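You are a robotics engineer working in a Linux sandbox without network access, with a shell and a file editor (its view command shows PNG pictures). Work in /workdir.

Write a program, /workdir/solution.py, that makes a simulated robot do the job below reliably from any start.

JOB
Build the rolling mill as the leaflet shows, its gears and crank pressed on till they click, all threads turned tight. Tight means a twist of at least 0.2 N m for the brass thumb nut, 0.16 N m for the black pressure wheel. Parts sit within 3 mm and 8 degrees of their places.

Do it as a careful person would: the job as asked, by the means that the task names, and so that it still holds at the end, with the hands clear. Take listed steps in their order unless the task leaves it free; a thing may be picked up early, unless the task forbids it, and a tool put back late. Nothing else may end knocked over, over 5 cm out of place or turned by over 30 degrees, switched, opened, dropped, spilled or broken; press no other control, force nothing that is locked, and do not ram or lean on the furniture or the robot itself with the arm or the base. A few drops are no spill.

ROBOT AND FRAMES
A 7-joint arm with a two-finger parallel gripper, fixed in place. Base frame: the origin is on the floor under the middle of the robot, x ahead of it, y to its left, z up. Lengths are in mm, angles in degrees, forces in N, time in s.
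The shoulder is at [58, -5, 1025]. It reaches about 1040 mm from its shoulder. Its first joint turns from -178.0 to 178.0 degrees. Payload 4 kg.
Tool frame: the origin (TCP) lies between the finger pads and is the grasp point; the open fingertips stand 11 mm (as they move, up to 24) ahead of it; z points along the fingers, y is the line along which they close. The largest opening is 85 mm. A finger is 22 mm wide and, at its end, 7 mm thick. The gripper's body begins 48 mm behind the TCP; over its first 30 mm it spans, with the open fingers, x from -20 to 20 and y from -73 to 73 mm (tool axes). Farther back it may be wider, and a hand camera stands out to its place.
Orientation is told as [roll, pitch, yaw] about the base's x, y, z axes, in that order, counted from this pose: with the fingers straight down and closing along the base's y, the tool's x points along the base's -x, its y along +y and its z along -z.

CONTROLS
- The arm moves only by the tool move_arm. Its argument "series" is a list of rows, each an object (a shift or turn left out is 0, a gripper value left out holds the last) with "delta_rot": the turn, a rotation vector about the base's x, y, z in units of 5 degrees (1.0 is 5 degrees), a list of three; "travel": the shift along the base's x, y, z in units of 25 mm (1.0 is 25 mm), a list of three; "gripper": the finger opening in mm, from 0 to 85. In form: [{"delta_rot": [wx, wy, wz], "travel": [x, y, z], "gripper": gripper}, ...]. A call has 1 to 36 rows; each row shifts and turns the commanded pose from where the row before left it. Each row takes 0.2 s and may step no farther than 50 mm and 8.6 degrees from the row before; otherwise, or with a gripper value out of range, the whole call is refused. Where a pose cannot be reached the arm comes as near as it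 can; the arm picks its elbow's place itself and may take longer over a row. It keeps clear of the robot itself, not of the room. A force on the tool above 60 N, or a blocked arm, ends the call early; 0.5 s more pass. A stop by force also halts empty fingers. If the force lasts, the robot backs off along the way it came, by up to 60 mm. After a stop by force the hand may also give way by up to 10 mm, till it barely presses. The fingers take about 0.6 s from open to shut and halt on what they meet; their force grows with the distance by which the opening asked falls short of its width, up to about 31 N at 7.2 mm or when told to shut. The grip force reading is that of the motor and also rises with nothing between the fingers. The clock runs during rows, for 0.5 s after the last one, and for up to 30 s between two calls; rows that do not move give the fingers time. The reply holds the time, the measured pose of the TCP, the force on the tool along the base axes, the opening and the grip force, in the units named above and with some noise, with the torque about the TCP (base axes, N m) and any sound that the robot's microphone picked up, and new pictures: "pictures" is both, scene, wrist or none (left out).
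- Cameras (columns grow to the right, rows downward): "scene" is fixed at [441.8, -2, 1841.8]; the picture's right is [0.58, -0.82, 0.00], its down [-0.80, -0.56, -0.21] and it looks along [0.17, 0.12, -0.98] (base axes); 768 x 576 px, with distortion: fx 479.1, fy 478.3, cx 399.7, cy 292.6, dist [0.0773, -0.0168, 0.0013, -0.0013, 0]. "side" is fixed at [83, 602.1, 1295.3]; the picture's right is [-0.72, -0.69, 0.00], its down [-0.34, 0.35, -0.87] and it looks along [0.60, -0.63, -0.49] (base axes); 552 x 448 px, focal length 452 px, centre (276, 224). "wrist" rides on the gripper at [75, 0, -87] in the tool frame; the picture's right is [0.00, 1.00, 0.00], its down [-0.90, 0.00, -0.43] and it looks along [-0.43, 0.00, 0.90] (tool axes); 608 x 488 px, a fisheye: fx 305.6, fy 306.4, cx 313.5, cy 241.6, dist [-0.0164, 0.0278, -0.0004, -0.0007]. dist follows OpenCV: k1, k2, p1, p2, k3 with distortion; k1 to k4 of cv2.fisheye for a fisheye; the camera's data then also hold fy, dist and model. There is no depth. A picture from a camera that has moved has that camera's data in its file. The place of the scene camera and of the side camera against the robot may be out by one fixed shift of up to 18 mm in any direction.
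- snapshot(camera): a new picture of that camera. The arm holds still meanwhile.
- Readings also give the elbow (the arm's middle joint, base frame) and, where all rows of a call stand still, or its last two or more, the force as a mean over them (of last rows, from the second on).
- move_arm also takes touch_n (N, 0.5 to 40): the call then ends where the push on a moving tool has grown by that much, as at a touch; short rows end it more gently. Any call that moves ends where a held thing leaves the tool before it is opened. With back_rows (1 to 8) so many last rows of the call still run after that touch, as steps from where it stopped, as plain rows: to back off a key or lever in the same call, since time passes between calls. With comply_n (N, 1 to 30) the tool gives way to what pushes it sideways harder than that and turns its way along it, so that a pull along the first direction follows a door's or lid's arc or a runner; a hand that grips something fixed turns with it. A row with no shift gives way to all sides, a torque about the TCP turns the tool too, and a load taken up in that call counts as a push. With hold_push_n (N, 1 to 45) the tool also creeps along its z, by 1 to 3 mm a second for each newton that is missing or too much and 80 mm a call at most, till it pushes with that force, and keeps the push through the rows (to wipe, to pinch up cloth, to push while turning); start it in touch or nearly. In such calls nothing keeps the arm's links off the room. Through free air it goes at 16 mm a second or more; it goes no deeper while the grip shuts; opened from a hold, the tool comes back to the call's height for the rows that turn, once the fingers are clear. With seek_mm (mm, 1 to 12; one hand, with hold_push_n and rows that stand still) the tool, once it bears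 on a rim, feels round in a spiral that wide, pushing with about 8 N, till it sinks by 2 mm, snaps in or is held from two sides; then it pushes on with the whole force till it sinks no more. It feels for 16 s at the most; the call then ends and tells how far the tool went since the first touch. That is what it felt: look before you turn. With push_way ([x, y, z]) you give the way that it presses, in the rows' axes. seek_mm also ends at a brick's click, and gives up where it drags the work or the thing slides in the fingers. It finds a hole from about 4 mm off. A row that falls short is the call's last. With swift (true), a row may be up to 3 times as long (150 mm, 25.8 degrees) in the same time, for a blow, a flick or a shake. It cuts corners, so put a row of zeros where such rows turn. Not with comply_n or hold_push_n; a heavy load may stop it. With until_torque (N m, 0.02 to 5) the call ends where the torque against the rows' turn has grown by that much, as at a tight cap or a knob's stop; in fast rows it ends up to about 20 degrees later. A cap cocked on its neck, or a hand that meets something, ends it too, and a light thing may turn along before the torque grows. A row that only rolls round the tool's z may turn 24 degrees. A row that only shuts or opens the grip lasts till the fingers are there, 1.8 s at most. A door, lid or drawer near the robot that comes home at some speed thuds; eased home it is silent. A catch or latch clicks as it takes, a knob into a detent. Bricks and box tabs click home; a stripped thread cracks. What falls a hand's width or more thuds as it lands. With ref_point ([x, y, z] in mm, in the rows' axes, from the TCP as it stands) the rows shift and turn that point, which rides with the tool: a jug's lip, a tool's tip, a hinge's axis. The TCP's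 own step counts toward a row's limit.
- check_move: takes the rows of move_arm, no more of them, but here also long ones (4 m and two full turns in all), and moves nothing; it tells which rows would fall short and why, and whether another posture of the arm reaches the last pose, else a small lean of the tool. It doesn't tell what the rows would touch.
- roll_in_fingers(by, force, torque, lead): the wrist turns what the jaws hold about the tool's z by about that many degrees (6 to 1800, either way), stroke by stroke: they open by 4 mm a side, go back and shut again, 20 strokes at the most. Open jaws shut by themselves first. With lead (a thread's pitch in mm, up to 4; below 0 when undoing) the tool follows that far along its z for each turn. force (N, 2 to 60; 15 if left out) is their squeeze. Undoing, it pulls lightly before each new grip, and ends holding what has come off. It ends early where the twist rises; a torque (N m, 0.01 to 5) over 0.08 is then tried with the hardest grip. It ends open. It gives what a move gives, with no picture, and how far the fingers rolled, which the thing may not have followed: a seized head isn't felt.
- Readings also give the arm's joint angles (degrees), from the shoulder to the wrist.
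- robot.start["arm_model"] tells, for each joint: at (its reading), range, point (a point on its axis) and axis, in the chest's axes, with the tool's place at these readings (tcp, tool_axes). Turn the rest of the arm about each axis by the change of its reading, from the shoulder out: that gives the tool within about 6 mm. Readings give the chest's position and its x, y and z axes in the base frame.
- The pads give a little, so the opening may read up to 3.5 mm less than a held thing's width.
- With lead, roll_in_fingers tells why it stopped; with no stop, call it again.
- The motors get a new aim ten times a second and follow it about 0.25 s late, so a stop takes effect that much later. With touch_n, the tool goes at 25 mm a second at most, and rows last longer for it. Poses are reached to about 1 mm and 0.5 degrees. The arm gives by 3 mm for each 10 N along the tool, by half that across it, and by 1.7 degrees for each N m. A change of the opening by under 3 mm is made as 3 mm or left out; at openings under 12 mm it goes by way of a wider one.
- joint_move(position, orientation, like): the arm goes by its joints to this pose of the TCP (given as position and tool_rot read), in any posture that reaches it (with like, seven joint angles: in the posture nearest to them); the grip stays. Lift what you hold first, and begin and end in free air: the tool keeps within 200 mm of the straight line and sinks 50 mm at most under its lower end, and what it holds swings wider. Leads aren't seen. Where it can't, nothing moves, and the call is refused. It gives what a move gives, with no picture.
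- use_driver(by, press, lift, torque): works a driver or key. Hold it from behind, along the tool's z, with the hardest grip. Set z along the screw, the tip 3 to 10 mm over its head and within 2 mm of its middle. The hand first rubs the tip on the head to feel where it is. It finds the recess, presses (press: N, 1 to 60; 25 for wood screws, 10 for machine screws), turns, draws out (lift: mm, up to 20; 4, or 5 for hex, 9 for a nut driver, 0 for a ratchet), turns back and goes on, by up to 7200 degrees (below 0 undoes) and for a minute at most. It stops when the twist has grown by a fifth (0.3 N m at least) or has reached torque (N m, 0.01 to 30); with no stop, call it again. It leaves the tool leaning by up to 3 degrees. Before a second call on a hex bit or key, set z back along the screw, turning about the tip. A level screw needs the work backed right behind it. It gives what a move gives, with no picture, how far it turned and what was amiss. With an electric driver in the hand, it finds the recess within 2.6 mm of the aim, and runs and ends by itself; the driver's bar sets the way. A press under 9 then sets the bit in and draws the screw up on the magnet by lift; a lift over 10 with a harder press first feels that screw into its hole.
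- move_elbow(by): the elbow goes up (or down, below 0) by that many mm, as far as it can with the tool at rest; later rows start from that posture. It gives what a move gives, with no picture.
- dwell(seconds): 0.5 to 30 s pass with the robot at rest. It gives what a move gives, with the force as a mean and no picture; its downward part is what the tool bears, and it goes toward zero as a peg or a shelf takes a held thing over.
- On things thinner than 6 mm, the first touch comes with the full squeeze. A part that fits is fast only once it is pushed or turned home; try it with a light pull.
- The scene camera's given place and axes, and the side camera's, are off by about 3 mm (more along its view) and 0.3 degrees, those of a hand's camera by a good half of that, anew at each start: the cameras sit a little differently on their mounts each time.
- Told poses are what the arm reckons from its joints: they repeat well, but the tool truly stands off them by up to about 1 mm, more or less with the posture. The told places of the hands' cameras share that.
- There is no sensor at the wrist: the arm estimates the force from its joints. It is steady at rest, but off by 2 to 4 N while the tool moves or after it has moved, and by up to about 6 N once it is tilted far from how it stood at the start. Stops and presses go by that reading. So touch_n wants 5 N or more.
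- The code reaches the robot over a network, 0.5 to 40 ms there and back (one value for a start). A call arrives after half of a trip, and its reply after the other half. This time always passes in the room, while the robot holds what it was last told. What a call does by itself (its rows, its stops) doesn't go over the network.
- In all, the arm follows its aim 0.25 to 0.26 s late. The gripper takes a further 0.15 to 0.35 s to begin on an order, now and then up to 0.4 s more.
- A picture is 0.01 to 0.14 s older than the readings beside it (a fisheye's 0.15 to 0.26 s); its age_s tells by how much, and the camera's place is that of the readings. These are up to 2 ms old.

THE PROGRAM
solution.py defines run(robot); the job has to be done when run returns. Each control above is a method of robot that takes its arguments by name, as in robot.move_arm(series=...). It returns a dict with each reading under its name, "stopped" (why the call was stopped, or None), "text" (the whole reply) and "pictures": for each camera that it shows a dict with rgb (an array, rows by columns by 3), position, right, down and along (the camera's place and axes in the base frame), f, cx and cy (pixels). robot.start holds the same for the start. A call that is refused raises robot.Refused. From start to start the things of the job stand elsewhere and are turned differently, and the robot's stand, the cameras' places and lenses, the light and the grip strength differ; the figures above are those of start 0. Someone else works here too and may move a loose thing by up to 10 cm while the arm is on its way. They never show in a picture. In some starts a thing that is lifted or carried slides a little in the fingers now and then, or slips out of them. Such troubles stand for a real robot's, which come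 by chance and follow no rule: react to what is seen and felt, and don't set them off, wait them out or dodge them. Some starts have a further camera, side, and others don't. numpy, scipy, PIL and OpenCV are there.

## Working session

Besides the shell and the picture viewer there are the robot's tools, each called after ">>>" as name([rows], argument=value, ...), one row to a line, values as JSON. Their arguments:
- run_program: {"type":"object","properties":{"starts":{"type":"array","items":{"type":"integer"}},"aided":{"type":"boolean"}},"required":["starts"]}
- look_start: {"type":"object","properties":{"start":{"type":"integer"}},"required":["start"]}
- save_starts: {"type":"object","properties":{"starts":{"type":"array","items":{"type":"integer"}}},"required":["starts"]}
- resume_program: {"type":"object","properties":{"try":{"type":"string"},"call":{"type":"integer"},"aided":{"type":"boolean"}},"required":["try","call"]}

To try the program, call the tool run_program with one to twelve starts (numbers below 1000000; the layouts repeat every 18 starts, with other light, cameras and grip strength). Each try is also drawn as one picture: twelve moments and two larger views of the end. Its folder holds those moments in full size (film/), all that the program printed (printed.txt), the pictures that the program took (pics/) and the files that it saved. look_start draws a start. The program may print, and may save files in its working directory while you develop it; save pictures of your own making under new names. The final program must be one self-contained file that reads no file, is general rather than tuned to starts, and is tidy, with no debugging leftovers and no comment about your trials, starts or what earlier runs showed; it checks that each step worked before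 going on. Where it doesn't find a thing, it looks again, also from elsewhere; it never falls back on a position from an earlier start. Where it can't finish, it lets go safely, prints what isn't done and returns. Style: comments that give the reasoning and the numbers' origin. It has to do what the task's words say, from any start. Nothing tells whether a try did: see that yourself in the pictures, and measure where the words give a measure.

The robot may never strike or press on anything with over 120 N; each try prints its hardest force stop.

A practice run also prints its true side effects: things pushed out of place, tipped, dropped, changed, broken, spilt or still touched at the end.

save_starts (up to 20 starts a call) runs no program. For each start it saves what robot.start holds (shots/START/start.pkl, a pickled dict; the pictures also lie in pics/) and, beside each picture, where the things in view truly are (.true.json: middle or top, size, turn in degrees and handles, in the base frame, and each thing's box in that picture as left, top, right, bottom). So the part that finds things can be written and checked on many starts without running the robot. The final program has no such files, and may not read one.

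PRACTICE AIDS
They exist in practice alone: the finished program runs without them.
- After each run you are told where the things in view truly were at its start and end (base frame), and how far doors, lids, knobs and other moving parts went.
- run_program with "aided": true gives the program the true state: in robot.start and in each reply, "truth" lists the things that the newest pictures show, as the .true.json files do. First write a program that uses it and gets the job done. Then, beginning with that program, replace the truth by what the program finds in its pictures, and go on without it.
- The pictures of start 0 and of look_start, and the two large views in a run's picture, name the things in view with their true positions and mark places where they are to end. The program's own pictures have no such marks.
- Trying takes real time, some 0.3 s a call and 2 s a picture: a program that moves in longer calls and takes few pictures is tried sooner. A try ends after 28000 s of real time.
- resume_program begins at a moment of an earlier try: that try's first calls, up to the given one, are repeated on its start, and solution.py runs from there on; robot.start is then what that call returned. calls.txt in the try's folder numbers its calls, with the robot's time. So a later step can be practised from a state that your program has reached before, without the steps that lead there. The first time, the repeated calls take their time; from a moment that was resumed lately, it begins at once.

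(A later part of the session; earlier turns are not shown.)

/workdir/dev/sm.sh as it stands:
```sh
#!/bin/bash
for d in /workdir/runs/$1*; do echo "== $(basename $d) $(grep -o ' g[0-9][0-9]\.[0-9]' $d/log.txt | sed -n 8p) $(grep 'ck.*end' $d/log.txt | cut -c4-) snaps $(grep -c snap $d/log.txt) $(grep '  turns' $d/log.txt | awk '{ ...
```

```bash
cd /workdir; sed -n 331,600p src/70_builder.py
```

```text
    def sag(self, view):
        """By how far the held part has slid down in the fingers: the shift that best lays the
        edges it showed as they shut on those that it shows now."""
        first, shape = self.first_sight, self.held.shape
        pose, down = first.tool @ self.in_hand, unit(-view.tool[2, :3] * [1, 0, 1])
        pixels = np.argwhere(grow(first.cover(shape, pose), 3) & ~grow(~first.open_pixels, 2))[:, ::-1]
        edges = apply(pose, visible_edges(first, shape, pose)[:, :3])
        if len(pixels) < 300 or not len(edges):
            return 0
        depths = norm(edges - first.eye)[KDTree(first.project(edges)).query(pixels)[1]]
        points = apply(inv(first.tool), first.eye + first.rays(pixels) * depths[:, None])
        before = np.ravel([sample(edge_map, pixels) for edge_map in first.edge_maps])
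        likeness = []
        for sag in range(15):
            moved = view.project(apply(view.tool, points + sag * down))
            now = np.ravel([sample(edge_map, moved) for edge_map in view.edge_maps])
            likeness.append(unit(before - before.mean()) @ unit(now - now.mean()))
        return int(np.argmax(likeness)) if max(likeness) > likeness[0] + 0.05 else 0

    def aim_at(self, target):
        """Brings the part to just before its place (mill axes) and sights the two together.
        Returns the tool's pose that puts it there, and by how far the part hangs lower than that."""
        arm, bench, thing = self.arm, self.bench, self.held
        back = APPROACH[thing.kind]
        pause = bench.mill @ shift(hover(back)) @ target @ inv(self.in_hand)
        there = norm(pause[:3, 3] - arm.place) < norm(back) + 15
        view = arm.look(*[pause] if there else self.way_to(pause), pace=CARRY)
        mill, score = fit_pose([view], FRAME, bench.mill, [1, 1, 0, 0, 0, 0],
                               bench.solids(thing)[1:] + [(thing.shape, view.tool @ self.in_hand)])
        print('frame', (inv(bench.mill) @ mill)[:3, 3], round(score, 2)) #DEV
        if thing.kind not in PRESSED and score > 0.4 and norm((mill - bench.mill)[:3, 3]) < 1.5:
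            bench.mill = between(bench.mill, mill, 0.4)
        dump_hand(self, view, 'hover') #DEV
        return bench.mill @ target @ inv(self.in_hand), self.sag(view)

    def put_in(self, target):
        """Slides the held part into its place, feeling round for the way in if it meets a rim."""
        arm, kind = self.arm, self.held.kind
        way = self.bench.mill[:3, :3] @ unit(APPROACH[kind])
        # Push fits take up to 24 N.
        for seek, push in ((3, 24), (5, 32)):
            tool, sag = self.aim_at(target)
            if sag: print('SLID', kind.name, round(sag, 1)) #DEV
            self.way_out = way * norm(APPROACH[kind])
            arm.go(shift(self.way_out + sag * Z) @ tool, rest=2)
            # A part that sags meets its seat early; a block meets nothing but the slot's rim.
            early = 0 if kind in SLOTTED else sag
            for _ in range(3):
                short = arm.feel(shift(way * ((tool - arm.aim)[:3, 3] @ way - 0.5)) @ arm.aim) - 0.5
                print('   short', round(short, 1)); tr(self, self.held, 1) #DEV
                if arm.empty():
                    raise Trouble(f"the {kind.name} left the fingers")
                if kind not in PRESSED and short < early + 2.5:
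                    return
                arm.move(rest=4, hold_push_n=push if kind in PRESSED else 8, seek_mm=seek, push_way=(-way).tolist())
                left = (arm.place - tool[:3, 3]) @ way
                print('   left', round(left, 1), inv(self.bench.mill)[:3, :3] @ (arm.place - tool[:3, 3])) #DEV
                # No rim is nearer to its seat than 7 mm.
                if arm.clicked() if kind in PRESSED else left < (1 if kind in SLOTTED else early + 4.5):
                    return
                if not 0 < left < short - 2:
                    break
        raise Trouble(f"the {kind.name} does not go in")

    def check(self, thing):
        """Makes sure that a part sits where it was put. From aslant, a wrong height shows as a shift."""
        bench = self.bench
        for views in self.look_round(thing, 3):
            pose, edges = fit_pose(views, thing.shape, thing.pose, [2, 2, 0, 0, 0, 4], bench.solids(thing))
            shares = [bench.presence(view, thing) for view in views]
            print('CHECK', thing.kind.name, views[-1].n, [s and round(float(s), 2) for s in shares], inv(bench.mill)[:3, :3] @ (pose - thing.pose)[:3, 3], round(thing.kind.turned(pose, thing.pose), 1), round(edges, 2)); tr(self, thing) #DEV
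            if (np.mean([share for share in shares if share is not None] or [0]) > 0.5
                    and edges > 0.4 * thing.kind.sharpness and thing.is_at(pose, 2.5)):
                return
        self.lose(thing, thing.middle)
        raise Trouble(f"the {thing.kind.name} does not sit right")

    def tighten(self, thing, seat):
        """Screws home a part that stands on its thread. One that binds early is backed off once."""
        arm, seat = self.arm, self.bench.mill @ seat
        travel, height, torque = THREADS[thing.kind]
        home, left = arm.stance(apply(seat, height * Z)), (thing.pose - seat)[2, 3]
        arm.go(*self.way_to(shift(0, 0, left + 20) @ home), grip=38, rest=2)
        stopped = "" if arm.feel(shift(0, 0, left) @ home) < 3 else "in the way"
        margin = 1.4
        for second_try in (False, True):
            while not stopped and margin > 1:
                # The fingers creep up from stroke to stroke.
                arm.move(at(arm.aim, home[:3, 3] + max(left, 0) * Z), touch_n=10)
                rolled, stopped = arm.roll(900, lead=PITCH, torque=margin * torque)
                left -= PITCH * rolled / 360
                # Where it should be home, weak fingers slip before they reach so much more than is asked.
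                margin -= 0.12 * (left < 0 or rolled < 360)
            tight = "torque" in stopped and left < 2 and "crack" not in arm.sounds
            if tight or second_try or "twist" not in stopped:
                break
            arm.roll(-min(900, 360 * abs(travel - left) / PITCH + 90), lead=-PITCH, force=40)
            arm.move(grip=38, rest=2)
            left, stopped = min(travel, left + 2.5 * PITCH), ""
        print('   turns', (travel - left) / PITCH, margin, stopped) #DEV
        arm.move(grip=38)
        arm.rise_and_untwist(home[2, 3] + travel + 45)
        if not tight:
            self.lose(thing, thing.middle)
            raise Trouble(f"the {thing.kind.name} did not come tight")
        thing.pose = seat

    def build_in(self, thing, to, seat):
        """Takes the held part to the pose where it is let go in the mill."""
        arm, bench, kind = self.arm, self.bench, thing.kind
        target = inv(bench.mill) @ to
        try:
            self.put_in(target)
        except Trouble:
            # A part that slips out right over its place may well have dropped into it.
            if not arm.empty() or kind in PRESSED or norm((arm.pose @ self.in_hand - to)[:2, 3]) > 10:
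                raise
        self.let_go(bench.mill @ (target if kind in THREADS else seat), bench.mill[:3, :3] @ unit(APPROACH[kind]))

    def make_fast(self, thing, seat):
        """Ends a step: the part is checked in its place and, if it has a thread, screwed home."""
        thing.loose = False
        if not thing.examined:
            self.check(thing)
        if thing.kind in THREADS:
            self.tighten(thing, seat)
            self.check(thing)

    def hemmed_in(self, thing):
        """Whether the mill, as built by the time of a part's step, would keep the hand from it."""
        bench = self.bench
        step = max(k for k, (kind, _) in enumerate(STEPS) if kind is thing.kind)
        later = copy.copy(bench)
        later.things = [thing] + [Thing(kind, bench.mill @ seat) for kind, seat in STEPS[:step]]
        return Planner(self.arm, later).route(thing, bench.mill @ release_pose(*STEPS[step])).grip is None

    def make_room(self):
        """Moves aside the parts that lie so near the frame that they could not be taken later."""
        for thing in list(self.bench.things):
            near = thing.kind in PARTS and norm(thing.middle - self.bench.mill[:3, 3]) < 140
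            if near and thing in self.bench.things and self.hemmed_in(thing):
                leg = self.planner.route(thing, None)
                print('MAKE ROOM', thing.kind.name, leg.cost) #DEV
                try:
                    if leg.grip:
                        self.pick(leg, 30 * Z)
                        self.set_down(leg.to)
                except Trouble:
                    print('TROUBLE', sys.exc_info()[1]) #DEV
                    self.clear_up()

    def slide_tray(self, seat):
        """Slides the gears' empty tray aside, by the least that will do, if the crank would meet it."""
        bench = self.bench
        pockets = [pose[:3, 3] for shape, pose in bench.stands if shape is POCKET]
        if len(pockets) != 2:
            return
        pose = shift(*np.mean(pockets, 0)[:2], bench.level) @ turn(Z, heading(pockets[0] - pockets[1]))
        tray = Thing(TRAY, pose)
        bench.things.append(tray)
        bench.stands = [stand for stand in bench.stands if stand[0] is not POCKET]
        path = [bench.mill @ shift(x, 0, 0) @ seat for x in (0, 16, 32)]
        # The job lets other things end up to 50 mm from where they were.
        for far, bearing in itertools.product(range(0, 37, 4), (90, -90, 45, -45, 0)):
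            offset = (bench.mill @ turn(Z, bearing))[:3, 0] * far
            goal = shift(offset) @ pose
            if min(gap(TRAY.shape, goal, CRANK.shape, place) for place in path) > 5:
                if far == 0:
                    return
                leg = self.planner.route(tray, goal)
                if leg.last and self.planner.room(TRAY.shape, goal, tray) > 3:
                    print('TRAY', far, bearing, leg.cost, leg.grip.pose[:3, 2:]) #DEV
                    self.pick(leg, offset)
                    return self.let_go(goal, Z)

    def next_leg(self, kind, seat, shunned):
        """The best carry for one of the loose parts of a kind; one that lies on the mill goes first."""
        things = sorted(self.bench.loose(kind), key=lambda thing: norm((thing.pose - self.bench.mill)[:2, 3]))
        if not things:
            raise Trouble(f"the {kind.name} is nowhere to be seen")
        if norm((things[0].pose - self.bench.mill)[:2, 3]) < 80:
            things = things[:1]
        goal = self.bench.mill @ release_pose(kind, seat)
        legs = [self.planner.route(thing, goal, shunned) for thing in things]
        leg = min(legs, key=lambda leg: leg.cost)
        return leg if leg.grip else self.planner.fish_out(things[0])

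    def mount(self, kind, seat):
        """One step of the leaflet, taken up anew after each mishap."""
        arm, bench, shunned = self.arm, self.bench, []
        approach = bench.mill[:3, :3] @ APPROACH[kind]
        thread = (THREADS[kind][0] if kind in THREADS else 0) * Z
        arm.sounds.clear()
        for _ in range(14):
            save_ck(self, kind.name) #DEV
            self.way_out = 30 * Z
            try:
                if arm.contorted():
                    arm.unwind(apply(bench.mill, PARKING))
                if bench.missing() != self.given_up or not bench.loose(kind):
                    self.find_missing()
                there = [t for t in bench.things if t.kind is kind and t.is_at(bench.mill @ seat, 3, thread)]
                if there and (kind not in PRESSED or arm.clicked()):
                    return self.make_fast(there[0], seat)
                if kind is CRANK:
                    self.slide_tray(seat)
                leg = self.next_leg(kind, seat, shunned)
                if leg.grip is None:
                    self.shove(leg.thing)
                    continue
                print('ROUTE', kind.name, round(leg.cost, 1), leg.last, 'w', leg.grip.width, leg.grip.pose[:3, 3], leg.grip.pose[:3, 2], 'gripcost %.2f' % leg.grip.cost, 'ROUGH' * leg.grip.rough) #DEV
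                shunned.append(leg.grip)
                # One that is stuck on its way in is drawn back along that way.
                self.pick(leg, approach if leg.thing.is_at(bench.mill @ seat, 5, approach) else 30 * Z)
                if leg.last:
                    self.build_in(leg.thing, leg.to, seat)
                    return self.make_fast(leg.thing, seat)
                settles = leg.grip.rough or toppled(leg.thing)
                self.set_down(leg.to)
                shunned.pop()
                if settles:
                    self.lose(leg.thing, leg.thing.middle)
            except (Trouble, self.robot.Refused):
                print('TROUBLE', sys.exc_info()[1]) #DEV
                self.clear_up()
        raise Trouble(f"the {kind.name} could not be brought to its place")

    def unseated(self):
        """The steps to do again. The steel tables merely rest on their pegs, where a part that
        slips from the fingers later on can knock them off."""
        steps = []
        for thing in [thing for thing in self.bench.things if thing.kind is TABLE]:
            try:
                self.check(thing)
            except Trouble:
                steps.append((TABLE, inv(self.bench.mill) @ thing.pose))
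        return steps

    def withdraw(self):
        """Takes the hand well clear of the work."""
        if self.bench:
            self.arm.move(*self.way_to(self.arm.stance(apply(self.bench.mill, PARKING))))


def run(robot):
    builder, to_do = Builder(robot), list(STEPS)

    def work():
        while to_do:
            builder.mount(*to_do[0])
            to_do.pop(0)

    try:
        builder.get_bearings()
        builder.make_room()
        work()
        to_do += builder.unseated()
        work()
        print("The mill is built.")
    except (Trouble, robot.Refused) as trouble:
        print(f"Stopped: {trouble}. Not mounted: {', '.join(kind.name for kind, _ in to_do)}.")
        builder.clear_up()
    builder.withdraw()
```

```bash
cd /workdir; for s in 91 95 99; do dev/sm.sh 026_start$s | cut -c1-200 | uniq -c | tail -24; done
```

```text
      1 EXAMINE top plate  0.21 [316.14 369.79  49.16]
      1 TROUBLE the top plate is nowhere to be seen
      1 EXAMINE top plate  0.6 [-43.31 187.59  18.  ]
      1 EXAMINE top plate  0.0 [-39.88 208.82  18.  ]
      1 EXAMINE top plate  0.19 [334.96 346.33  29.04]
      1 TROUBLE the top plate is nowhere to be seen
      1 EXAMINE top plate  0.39 [-25.16 175.01  48.29]
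      1 EXAMINE top plate  0.62 [-32.   194.46  18.  ]
      1 EXAMINE top plate  0.19 [342.24 356.34  48.35]
      1 TROUBLE the top plate is nowhere to be seen
      1 EXAMINE top plate  0.0 [-50.9  219.27  18.  ]
      1 EXAMINE top plate  0.55 [-45.66 184.9   18.  ]
      1 EXAMINE top plate  0.22 [331.31 342.71  32.33]
      1 TROUBLE the top plate is nowhere to be seen
      1 EXAMINE top plate  0.66 [-34.72 192.61  18.  ]
      1 EXAMINE top plate  0.55 [-31.29 189.36  18.  ]
      1 EXAMINE top plate  0.19 [338.43 351.58  27.8 ]
      1 TROUBLE the top plate is nowhere to be seen
      1 EXAMINE top plate  0.54 [-43.98 183.89  18.  ]
      1 EXAMINE top plate  0.6 [-35.12 189.98  18.  ]
      1 EXAMINE top plate  0.03 [-273.63  189.1    18.  ]
      1 EXAMINE top plate  0.21 [331.54 342.51  33.77]
      1 TROUBLE the top plate is nowhere to be seen
      1 FAILED Traceback (most recent call last):
      1 EXAMINE upper bearing  1.46 [-265.98  190.      7.5 ]
      1 ROUTE upper bearing 0.5 False w 20.002153577666434  gripcost 0.52 ROUGH
      1 TROUBLE a move ended early: stopped in row 1: the held thing left the tool; the commanded pose is now the measured one
      1 EXAMINE upper bearing  1.42 [-264.19  181.1     7.5 ]
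      1 ROUTE upper bearing 0.5 False w 20.597265985075012  gripcost 0.54 ROUGH
      1 EXAMINE upper bearing  1.42 [-265.95  190.54    7.5 ]
      1 ROUTE upper bearing 0.5 False w 20.193209976301944  gripcost 0.52 ROUGH
      1 EXAMINE upper bearing  1.48 [-266.33  191.41    7.5 ]
      1 ROUTE upper bearing 0.5 False w 20.199937692015055  gripcost 0.52 ROUGH
      1 EXAMINE upper bearing  1.41 [-266.2  191.1    7.5]
      1 ROUTE upper bearing 0.5 False w 20.093862474455534  gripcost 0.52 ROUGH
      1 EXAMINE upper bearing  1.46 [-265.71  190.12    7.5 ]
      1 ROUTE upper bearing 0.5 False w 20.25087262295699  gripcost 0.53 ROUGH
      1 EXAMINE upper bearing  1.46 [-267.15  190.49    7.5 ]
      1 ROUTE upper bearing 0.5 False w 20.027273511926865  gripcost 0.52 ROUGH
      1 EXAMINE upper bearing  1.44 [-266.17  190.23    7.5 ]
      1 ROUTE upper bearing 0.5 False w 20.2079673300006  gripcost 0.52 ROUGH
      1 EXAMINE upper bearing  1.48 [-266.22  191.08    7.5 ]
      1 ROUTE upper bearing 0.5 False w 20.195652438473758  gripcost 0.52 ROUGH
      1 EXAMINE upper bearing  1.45 [-266.45  190.72    7.5 ]
      1 ROUTE upper bearing 0.5 False w 20.13474658409649  gripcost 0.52 ROUGH
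      1 TROUBLE a move ended early: stopped in row 4: the held thing left the tool; the commanded pose is now the measured one
      1 EXAMINE upper bearing  1.51 [-296.51  180.69    7.5 ]
      1 FAILED Traceback (most recent call last):
      1 EXAMINE top plate  1.66 [ -9.72 181.67  17.13]
      1 SHOVE top plate (array([ -9.7 , 181.62,  45.3 ]), array([ 25. , -43.3,   0. ]))
      1 EXAMINE top plate  1.68 [-10.05 182.29  17.07]
      1 SHOVE top plate (array([-10.08, 182.24,  46.26]), array([-25. , -43.3,   0. ]))
      1 EXAMINE top plate  1.8 [-22.2  172.61  18.05]
      1 SHOVE top plate (array([ 51.49, 214.98,  11.5 ]), array([-43.3, -25. ,   0. ]))
      1 EXAMINE top plate  0.0 [-284.92  406.96   18.  ]
      1 EXAMINE top plate  1.74 [-48.89 177.05  18.18]
      1 SHOVE top plate (array([-48.89, 177.05,  39.9 ]), array([-25. , -43.3,   0. ]))
      1 EXAMINE top plate  1.77 [-48.81 177.21  17.83]
      1 SHOVE top plate (array([-48.81, 177.21,  39.57]), array([-25. , -43.3,   0. ]))
      1 EXAMINE top plate  1.78 [-48.83 177.06  18.  ]
      1 SHOVE top plate (array([-48.83, 177.06,  39.74]), array([-25. , -43.3,   0. ]))
      1 EXAMINE top plate  1.76 [-48.74 177.02  18.26]
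      1 SHOVE top plate (array([-48.74, 177.02,  39.84]), array([-25. , -43.3,   0. ]))
      1 EXAMINE top plate  1.75 [-48.87 177.16  18.17]
      1 SHOVE top plate (array([-48.87, 177.16,  39.79]), array([-25. , -43.3,   0. ]))
      1 EXAMINE top plate  1.73 [-49.04 177.1   17.99]
      1 SHOVE top plate (array([-49.04, 177.1 ,  40.71]), array([-35.36, -35.36,   0.  ]))
      1 EXAMINE top plate  1.76 [-48.9  177.15  18.18]
      1 SHOVE top plate (array([-48.9 , 177.15,  39.9 ]), array([-25. , -43.3,   0. ]))
      1 EXAMINE top plate  1.75 [-49.03 177.15  17.69]
      1 SHOVE top plate (array([-49.03, 177.15,  40.45]), array([-35.36, -35.36,   0.  ]))
      1 FAILED Traceback (most recent call last):
```

```bash
cd /workdir; cat src/60_plan.py src/65_steps.py
```

```text
# ---------------------------------------------------------------- planning grips

def rims(height, width, lowest=None, yaws=range(0, 180, 15), x=0.0):
    return [(shift(x, 0, height) @ turn(Z, yaw), width, lowest) for yaw in yaws]


# Where a kind can be gripped: (a pose in its axes whose y is the closing line, the width there,
# the least height in that pose's axes for the pads). The blocks keep their lower ends free for
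# the slot; the steel tables are also taken off centre, since the columns flank their inner half.
HANDLES = {
    LOWER: rims(12.5, 15, -2.5, [90]) + rims(10, 15, None, [90]) + rims(10, 28.8, None, [0]),
    SPACER: rims(26, 15, -7, [90]) + rims(17.5, 15, None, [90]) + rims(17.5, 28.8, None, [0]),
    LONG: rims(0, 34, -8, [0]),
    TABLE: rims(5, 43.8, None, [0]) + [(shift(0, y, 5) @ turn(Z, 90), 44, None) for y in (0, 12, 17, 21)],
    PLATE: rims(14, 26, -4),
    NUT: rims(10.5, 24.4, -7, [0]) + rims(10.5, 24.4, None, [0]) + [(shift(0, 0, 8) @ turn(X, 90), 16, None)],
    WHEEL: rims(38, 25.6, -5.5, [0]) + rims(26, 35.8, None, [0])
    + [(shift(0, 0, 17) @ OVER, 15.2, -4), (shift(0, 0, 22.2) @ turn(X, -90), 44.4, None)],
    TEE: rims(22, 16, -12.5, (-15, 0, 15)) + rims(4, 48) + rims(31.6, 52, -15, [90]),
    BRASS_GEAR: [(turn(Y, 90), 34.4, -6.5)],
    TRAY: rims(2.7, 39.2, None, [0]),
    CRANK: rims(8, 19.8) + rims(26, 15.6, -14, range(0, 180, 30), x=39),
}
HANDLES.update({UPPER: HANDLES[LOWER], SHORT: HANDLES[LONG], BLACK_GEAR: HANDLES[BRASS_GEAR]})
PLAY = 6            # by how much the fingers open to let go of a part in the mill
STEEPEST = 60       # leaning further, the hand's body would touch the table
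FLOOR_GAP = 0.9     # the tool lands within about that of its aim


class Grip:
    """The tool's pose in a part's axes, the part's width there, and how poor a hold that is.
    A rough grip takes the part by its corners, so that it turns as the fingers shut."""

    def __init__(self, pose, width, cost, rough=False):
        self.pose, self.width, self.cost, self.rough = pose, width, cost, rough


# One carry: the part's pose in the turn that suits the grip, where to, and whether that is its goal.
Leg = collections.namedtuple("Leg", "cost thing grip pose to last", defaults=[None] * 4)


# The centre gear cannot be turned from its side to upright in one grip. It is put down on its
# rim, leaning by 38 degrees, and falls flat from there, as it would from up to 60.
ON_RIM = resting_on(turn(X, 38), TEE.shape)


def toppled(thing):
    return thing.kind is TEE and thing.pose[2, 2] < 0.5


@functools.cache
def grips(kind):
    """All ways to hold a kind. For each handle and lean, the pads are set where they cover the
    most of it while they clear the table under it, or under it in two rests for turning it over."""
    flips = kind.twins + ([] if kind.axis is None else [turn(kind.axis, 180)])
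    offsets = np.array([[x, 0, z] for x in np.arange(-9.0, 10) for z in np.arange(-12, 6, 0.5)])
    rests = [shift(0, 0, -kind.stand.hi[2])] + kind.rests[1:] if kind.stand else kind.rests
    found = []
    for handle, width, lowest in HANDLES[kind]:
        face = np.array([[x, width / 2 - 0.25, z] for x in range(-20, 21) for z in range(-20, 21)])
        face = face[kind.shape.distance(apply(handle, face)) < 0] * [1, 0, 1]
        corners = np.array(list(itertools.product((-11, 11), (-width / 2 - 12, width / 2 + 12), [0])))
        for lean in range(-180, 180, 5):
            leaning = handle @ turn(Y, lean)
            floors = [(rest @ flip @ leaning)[2] for rest in rests for flip in flips]
            floors = [floor for floor in floors if angle_between(floor[:3], Z) < STEEPEST + 1]
            if not floors:
                continue
            points = apply(turn(Y, -lean), face) - offsets[:, None]
            covered = (abs(points[..., 0]) < 10.1) & (points[..., 2] > 0.4)
            weights = (covered / np.maximum(covered.sum(1, keepdims=True), 1))[..., None]
            # How well the pads resist turning grows with the spread of their contact; 4 mm is ample.
            spread = np.sqrt(abs((weights * points ** 2).sum(1) - (weights * points).sum(1) ** 2).sum(1))
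            depth = (weights * points).sum(1)[:, 2]
            cost = (0.6 * np.maximum(0, 4 - spread) + 0.15 * np.maximum(0, 7 - depth)
                    + abs(offsets - [0, 0, -8]) @ [0.1, 0, 0.02])
            tips = offsets[:, None] + corners
            if lowest is not None:
                cost[apply(turn(Y, lean), tips)[..., 2].min(1) < lowest] = np.inf
            cost[spread < 1.1] = np.inf
            clear = [(tips @ floor[:3] + floor[3]).min(1) >= FLOOR_GAP for floor in floors]
            choices = [np.where(a & b, cost, np.inf) for a in clear for b in clear]
            for best in {np.argmin(choice) for choice in choices if choice.min() < np.inf}:
                for flip in (0, 180):
                    pose = leaning @ shift(offsets[best] + tip_reach(width) * Z) @ turn(Z, flip) @ FINGERS_DOWN
                    if gap(hand_shape(width + 3), pose, kind.shape, np.eye(4)) > 0.7:
                        found.append(Grip(pose, width, cost[best]))
    return found


@functools.cache
def grip_arrays(kind):
    ways = grips(kind)
    return np.array([grip.pose for grip in ways]), np.array([hand_shape(grip.width).corners for grip in ways])


@functools.cache
def twins(kind):
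    """The turns that leave a kind looking the same."""
    spins = [np.eye(4)] if kind.axis is None else [turn(kind.axis, angle) for angle in range(0, 360, 15)]
    return np.array([twin @ spin for twin in kind.twins for spin in spins])


class Planner:
    """Chooses how to take a part to its goal: at once, or by way of free places on the table
    where it is beyond upright reach, hemmed in, or lying the wrong way for its last grip."""

    # The A3 leaflet leans back by 28 degrees on a prop of its own width.
    LEAFLET = Shape([Box(215, (-8, 150), (0, 300))], step=25)

    def __init__(self, arm, bench):
        self.arm, self.bench = arm, bench

    def wall_gap(self, shape, pose):
        """How near a shape comes to the wall along the table's right edge, which is known to 6 mm."""
        return self.bench.area.hi[0] - 6 - apply(inv(self.bench.mill) @ pose, shape.points)[:, 0].max()

    def room(self, shape, pose, *but, enough=6.0):
        """How near a shape comes to the things, the leaflet and the wall."""
        bench, back = self.bench, inv(pose)
        solids = bench.solids(*but) + bench.stands + [(self.LEAFLET, bench.leaflet @ turn(X, -28))]
        distances = shape.distance(apply(back, [apply(place, other.middle) for other, place in solids]))
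        least = min(enough, self.wall_gap(shape, pose))
        for (other, place), distance in zip(solids, distances):
            if least > 0 and distance < other.radius + least:
                least = gap(shape, pose, other, place, least)
        return least

    def opening(self, tool, width, thing, plays=(16, 9), way=Z):
        """The first opening, with so much play, that has room on its way to a grip, and that room."""
        for play in plays:
            room = 6
            for step in (0, 15, 30):
                if room > 0:
                    room = self.room(hand_shape(width + play), shift(step * way) @ tool, thing, enough=room)
            if room >= 3:
                break
        return width + play, room

    def spots(self, thing):
        """The places with the most room round them, in bands of distance from the shoulder."""
        bench, area = self.bench, self.bench.area
        points = apply(bench.mill, [[x, y, 0] for x in np.arange(area.lo[0], area.hi[0] - 70, 12)
                                    for y in np.arange(area.lo[1], 200, 12)])
        points = points[bench.on_table(points, thing.shape.radius + 35)]
        room = np.full(len(points), 70.0)
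        for shape, pose in bench.solids(thing) + bench.stands:
            flat = norm((points[:, None] - apply(pose, shape.points[::7]))[..., :2]).min(1)
            room = np.minimum(room, flat - (30 if shape is FRAME else 0) - thing.shape.radius)
        merit = room - 0.03 * norm(points - thing.middle)
        bands = (norm((points - self.arm.shoulder)[:, :2]) // 70).astype(int)
        best = [np.argmax(np.where(bands == band, merit, -np.inf)) for band in range(5, 12) if band in bands]
        return [(points[k], (70 - merit[k]) / 40) for k in best if room[k] > 8]

    def lay_bys(self, thing):
        """The poses in which a part can be put down on the way, each with its cost."""
        kind = thing.kind
        rests = kind.rests[:1 if thing.pose[2, 2] > 0.99 else None]
        if kind.stand or kind is WHEEL:     # a wheel would topple from the tip of its screw
            rests = kind.rests[1:]
        if toppled(thing):
            rests = [kind.rests[1], ON_RIM]
        for rest, (spot, cost) in itertools.product(rests, self.spots(thing)):
            centred = shift(apply(rest, kind.shape.middle) * [-1, -1, 0]) @ rest
            for yaw in kind.yaws(rest, 20):
                yield shift(spot) @ turn(Z, yaw) @ centred, cost / 2

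    def reach_costs(self, kind, pose):
        """For each of a part's twins and grips, what it costs the arm to be there."""
        holds, corners = grip_arrays(kind)
        tools = (pose @ twins(kind))[:, None] @ holds
        lean = np.degrees(np.arccos(np.clip(-tools[..., 2, 2], -1, 1)))
        t, g = np.nonzero(lean < STEEPEST + 1)
        height = (corners[g] @ tools[t, g, 2, :3, None]).min((1, 2)) + tools[t, g, 2, 3] - self.bench.level
        t, g = (index[height > FLOOR_GAP - 0.5] for index in (t, g))
        costs = np.full(lean.shape, np.inf, np.float32)
        costs[t, g] = self.arm.strain(tools[t, g]) + lean[t, g] / 40 + abs(self.arm.posture(tools[t, g])[2]) / 300
        return costs

    def route(self, thing, goal, shunned=()):
        """The first leg of the cheapest way to the goal, or to any free place if that is None."""
        kind, ways, spins = thing.kind, grips(thing.kind), twins(thing.kind)
        own = np.array([grip.cost + 2 * shunned.count(grip) for grip in ways])
        places = [thing.pose, thing.pose if goal is None else goal]
        costs, checked = [self.reach_costs(kind, place) for place in places], set()
        approach = self.bench.mill[:3, :3] @ APPROACH.get(kind, Z)
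        costs[1] = np.maximum(costs[1], self.reach_costs(kind, shift(hover(approach)) @ places[1]) - 1)

        def cheapest(legs):
            """The cost and the (place, twin, grip) chain of the best way in so many legs."""
            table = np.array([cost.min(0) for cost in costs])
            ends = np.arange(len(places)) > 1 if goal is None else np.arange(len(places)) == 1
            if toppled(thing):
                ends = np.isclose([place[2, 2] for place in places], ON_RIM[2, 2])
            while True:
                left = [np.where(ends, 0, np.inf)]
                for _ in range(legs):
                    left.append((table + (table + left[-1][:, None]).min(0) + own).min(1))
                    left[-1][1] = np.inf
                if left[-1][0] == np.inf:
                    return np.inf, None
                chain, place = [], 0
                for after in left[-2::-1]:
                    total = table[place] + own + table + after[:, None]
                    total[0] = np.inf
                    to, g = np.unravel_index(total.argmin(), total.shape)
                    chain, place = chain + [(p, costs[p][:, g].argmin(), g) for p in (place, to)], to
                # Collisions take long to check, so only the best chain's grips are checked.
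                if checked.issuperset(chain):
                    return left[-1][0] + 4 * legs, chain
                for p, t, g in set(chain) - checked:
                    checked.add((p, t, g))
                    leaving = ([PLAY], unit(approach)) if p == 1 else ()
                    room = self.opening(places[p] @ spins[t] @ ways[g].pose, ways[g].width, thing, *leaving)[1]
                    costs[p][t, g] += np.inf if room < 0.8 else 0.5 * max(0, 4 - room)
                    table[p, g] = costs[p][:, g].min()

        best = cheapest(1)
        if best[0] > 10:
            for place, extra in self.lay_bys(thing):
                places.append(place)
                costs.append(self.reach_costs(kind, place) + extra)
            for legs in (1, 2, 3, 4):
                if legs <= 2 or best[0] == np.inf:
                    best = min(best, cheapest(legs), key=lambda entry: entry[0])
        if best[1] is None:
            return Leg(np.inf, thing)
        (_, first, g), (to, last, _) = best[1][:2]
        self.chain = [(places[p] @ spins[t] @ ways[g].pose, ways[g]) for p, t, g in best[1]]; self.n = len(checked) #DEV
        return Leg(best[0], thing, ways[g], thing.pose @ spins[first], places[to] @ spins[last], to == 1)

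    def fish_out(self, thing):
        """The leg to a free place for a part that lies where no proper grip has room."""
        points, found = apply(thing.pose, thing.shape.points), []
        middles = {tuple(apply(thing.pose, hull.mean(0)).round()) for hull in thing.shape.hulls[:3]}
        for middle, yaw, lean, cant, depth in itertools.product(
                middles, range(0, 360, 15), range(-45, 46, 15), (0, -15, 15), (9, 4, 0)):
            tips = shift(middle) @ turn(Z, yaw) @ turn(Y, lean) @ turn(X, cant) @ FINGERS_DOWN @ shift(0, 0, depth)
            x, y, z = apply(inv(tips), points).T
            y = y[(abs(x) < 12) & (z < 0)]
            if len(y) and 8 < np.ptp(y) < 70:
                tool = tips @ shift(0, (y.min() + y.max()) / 2, -tip_reach(np.ptp(y)))
                low = apply(tool, hand_shape(np.ptp(y)).corners)[:, 2].min() - self.bench.level - 1.5
                if low > -4:
                    tool = shift(0, 0, max(0, -low)) @ tool
                    cost = self.arm.strain(tool) + (abs(lean) + 3 * abs(cant) + 2 * np.ptp(y)) / 60 - depth / 10
                    found.append((cost, tool, np.ptp(y)))
        spots = sorted(self.spots(thing), key=lambda entry: entry[1])
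        foot = np.r_[thing.middle[:2], points[:, 2].min()]
        for cost, tool, width in sorted(found, key=lambda entry: entry[0]):
            if (cost < np.inf and self.opening(tool, width, thing)[1] > 0.8
                    and gap(hand_shape(width + 9), tool, thing.shape, thing.pose) > 1):
                for spot, _ in spots:
                    move = shift(spot) @ turn(Z, self.arm.facing(spot) - self.arm.facing(foot)) @ shift(-foot)
                    if self.arm.strain(move @ tool) < 3 and self.opening(move @ tool, width, thing)[1] > 3:
                        grip = Grip(inv(thing.pose) @ tool, width, cost, rough=True)
                        return Leg(cost, thing, grip, thing.pose, move @ thing.pose, False)
        return Leg(np.inf, thing)

    def shove(self, thing):
        """For a part that the open fingers cannot get at: a pose for the shut ones, behind it or
        else pressed on its top, and the stroke that takes it to where it has the most room."""
        hand, foot = hand_shape(0), apply(thing.pose, thing.shape.points)[:, 2].min()
        strokes = [50 * (self.bench.mill @ turn(Z, bearing))[:3, 0] for bearing in range(0, 360, 15)]
        rooms = [[self.room(thing.shape, shift(part * stroke + 2 * Z) @ thing.pose, thing, enough=40)
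                  for part in (0.2, 0.4, 0.6, 0.8, 1)] for stroke in strokes]
        strokes = [stroke for room, stroke in sorted(zip(rooms, strokes), key=lambda entry: -entry[0][-1])
                   if min(room) > -1 and self.bench.on_table(thing.middle + stroke, 40)]
        for on_top, stroke, lean, yaw in itertools.product(
                (False, True), strokes, (0, 15, -15, 30, -30, 45, -45), range(0, 360, 30)):
            tool = (shift(*thing.middle[:2], foot + 3 + 11 * abs(np.sin(np.radians(lean))))
                    @ turn(Z, heading(stroke) + yaw) @ turn(Y, lean) @ FINGERS_DOWN @ shift(0, 0, -tip_reach(0)))
            if self.arm.strain(tool) > 4:
                continue
            while gap(hand, tool, thing.shape, thing.pose) < 2:
                tool = shift(Z if on_top else -unit(stroke)) @ tool
            path = [shift(step) @ tool for step in (0 * Z, 20 * Z, 40 * Z, 70 * Z, stroke / 2, stroke)]
            if all(self.arm.strain(pose) < np.inf and self.room(hand, pose, thing) > 1 for pose in path):
                # The arm gives by 3 mm for 10 N.
                return shift(0, 0, -6 * on_top) @ tool, stroke
        return None, None


# ---------------------------------------------------------------- the leaflet's steps

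LOWER_AXIS, UPPER_AXIS, PLATE_TOP = SILL + 20, SILL + 20 + 35, TOP + 9
STEPS = (
    [(LOWER, shift(s * SLOT, 0, SILL)) for s in SIDES]
    + [(LONG, shift(0, 0, LOWER_AXIS))]
    + [(SPACER, shift(s * SLOT, 0, LOWER_AXIS)) for s in SIDES]
    + [(SHORT, shift(0, 0, UPPER_AXIS))]
    + [(UPPER, shift(s * SLOT, 0, UPPER_AXIS)) for s in SIDES]
    + [(TABLE, shift(0, s * PEG, PEDESTAL)) for s in SIDES]
    + [(PLATE, shift(0, 0, TOP))]
    + [(NUT, shift(s * SLOT, s * STUD, PLATE_TOP)) for s in SIDES]
    + [(WHEEL, shift(s * SLOT, 0, PLATE_TOP - 11)) for s in SIDES]
    + [(TEE, shift(0, 0, TOP + 18.8)),
       (BRASS_GEAR, shift(60.5, 0, LOWER_AXIS)), (BLACK_GEAR, shift(60.5, 0, UPPER_AXIS)),
       (CRANK, shift(67.5, 0, LOWER_AXIS) @ turn(Y, 90))])

# From where a part is let go to where it hangs 5 mm clear of its slot, pegs, stud or shaft.
APPROACH = {LOWER: 12.5 * Z, UPPER: 12.5 * Z, SPACER: 22 * Z, LONG: 70 * Z, SHORT: 35 * Z, TABLE: 16 * Z,
            PLATE: 30 * Z, NUT: 13.5 * Z, WHEEL: 12 * Z, TEE: 23 * Z,
            BRASS_GEAR: 37 * X, BLACK_GEAR: 20 * X, CRANK: 24 * X}
# Per threaded kind: how far above its seat the thread takes it, the height of the TCP over its
# foot for turning it, and the torque that the job asks for.
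THREADS = {NUT: (7.5, 28.0, 0.2), WHEEL: (4.0, 56.5, 0.16)}
PITCH = 1.25        # M8
PRESSED = (BRASS_GEAR, BLACK_GEAR, CRANK)
# The slots are too narrow for the fingers, so a block is put in as far as it stands out of
# them and slides down the rest.
SLOTTED = {LOWER: 7.5, UPPER: 7.5, SPACER: 17}


def hover(approach):
    """Where a part pauses to be sighted: a little farther out, in case it has slid in the fingers."""
    return approach + 8 * unit(approach)


def release_pose(kind, seat):
    """Where a part is let go."""
    if kind in THREADS:
        return shift(0, 0, THREADS[kind][0]) @ seat
    return at(seat, [seat[0, 3], 0, TOP - SLOTTED[kind]]) if kind in SLOTTED else seat
```

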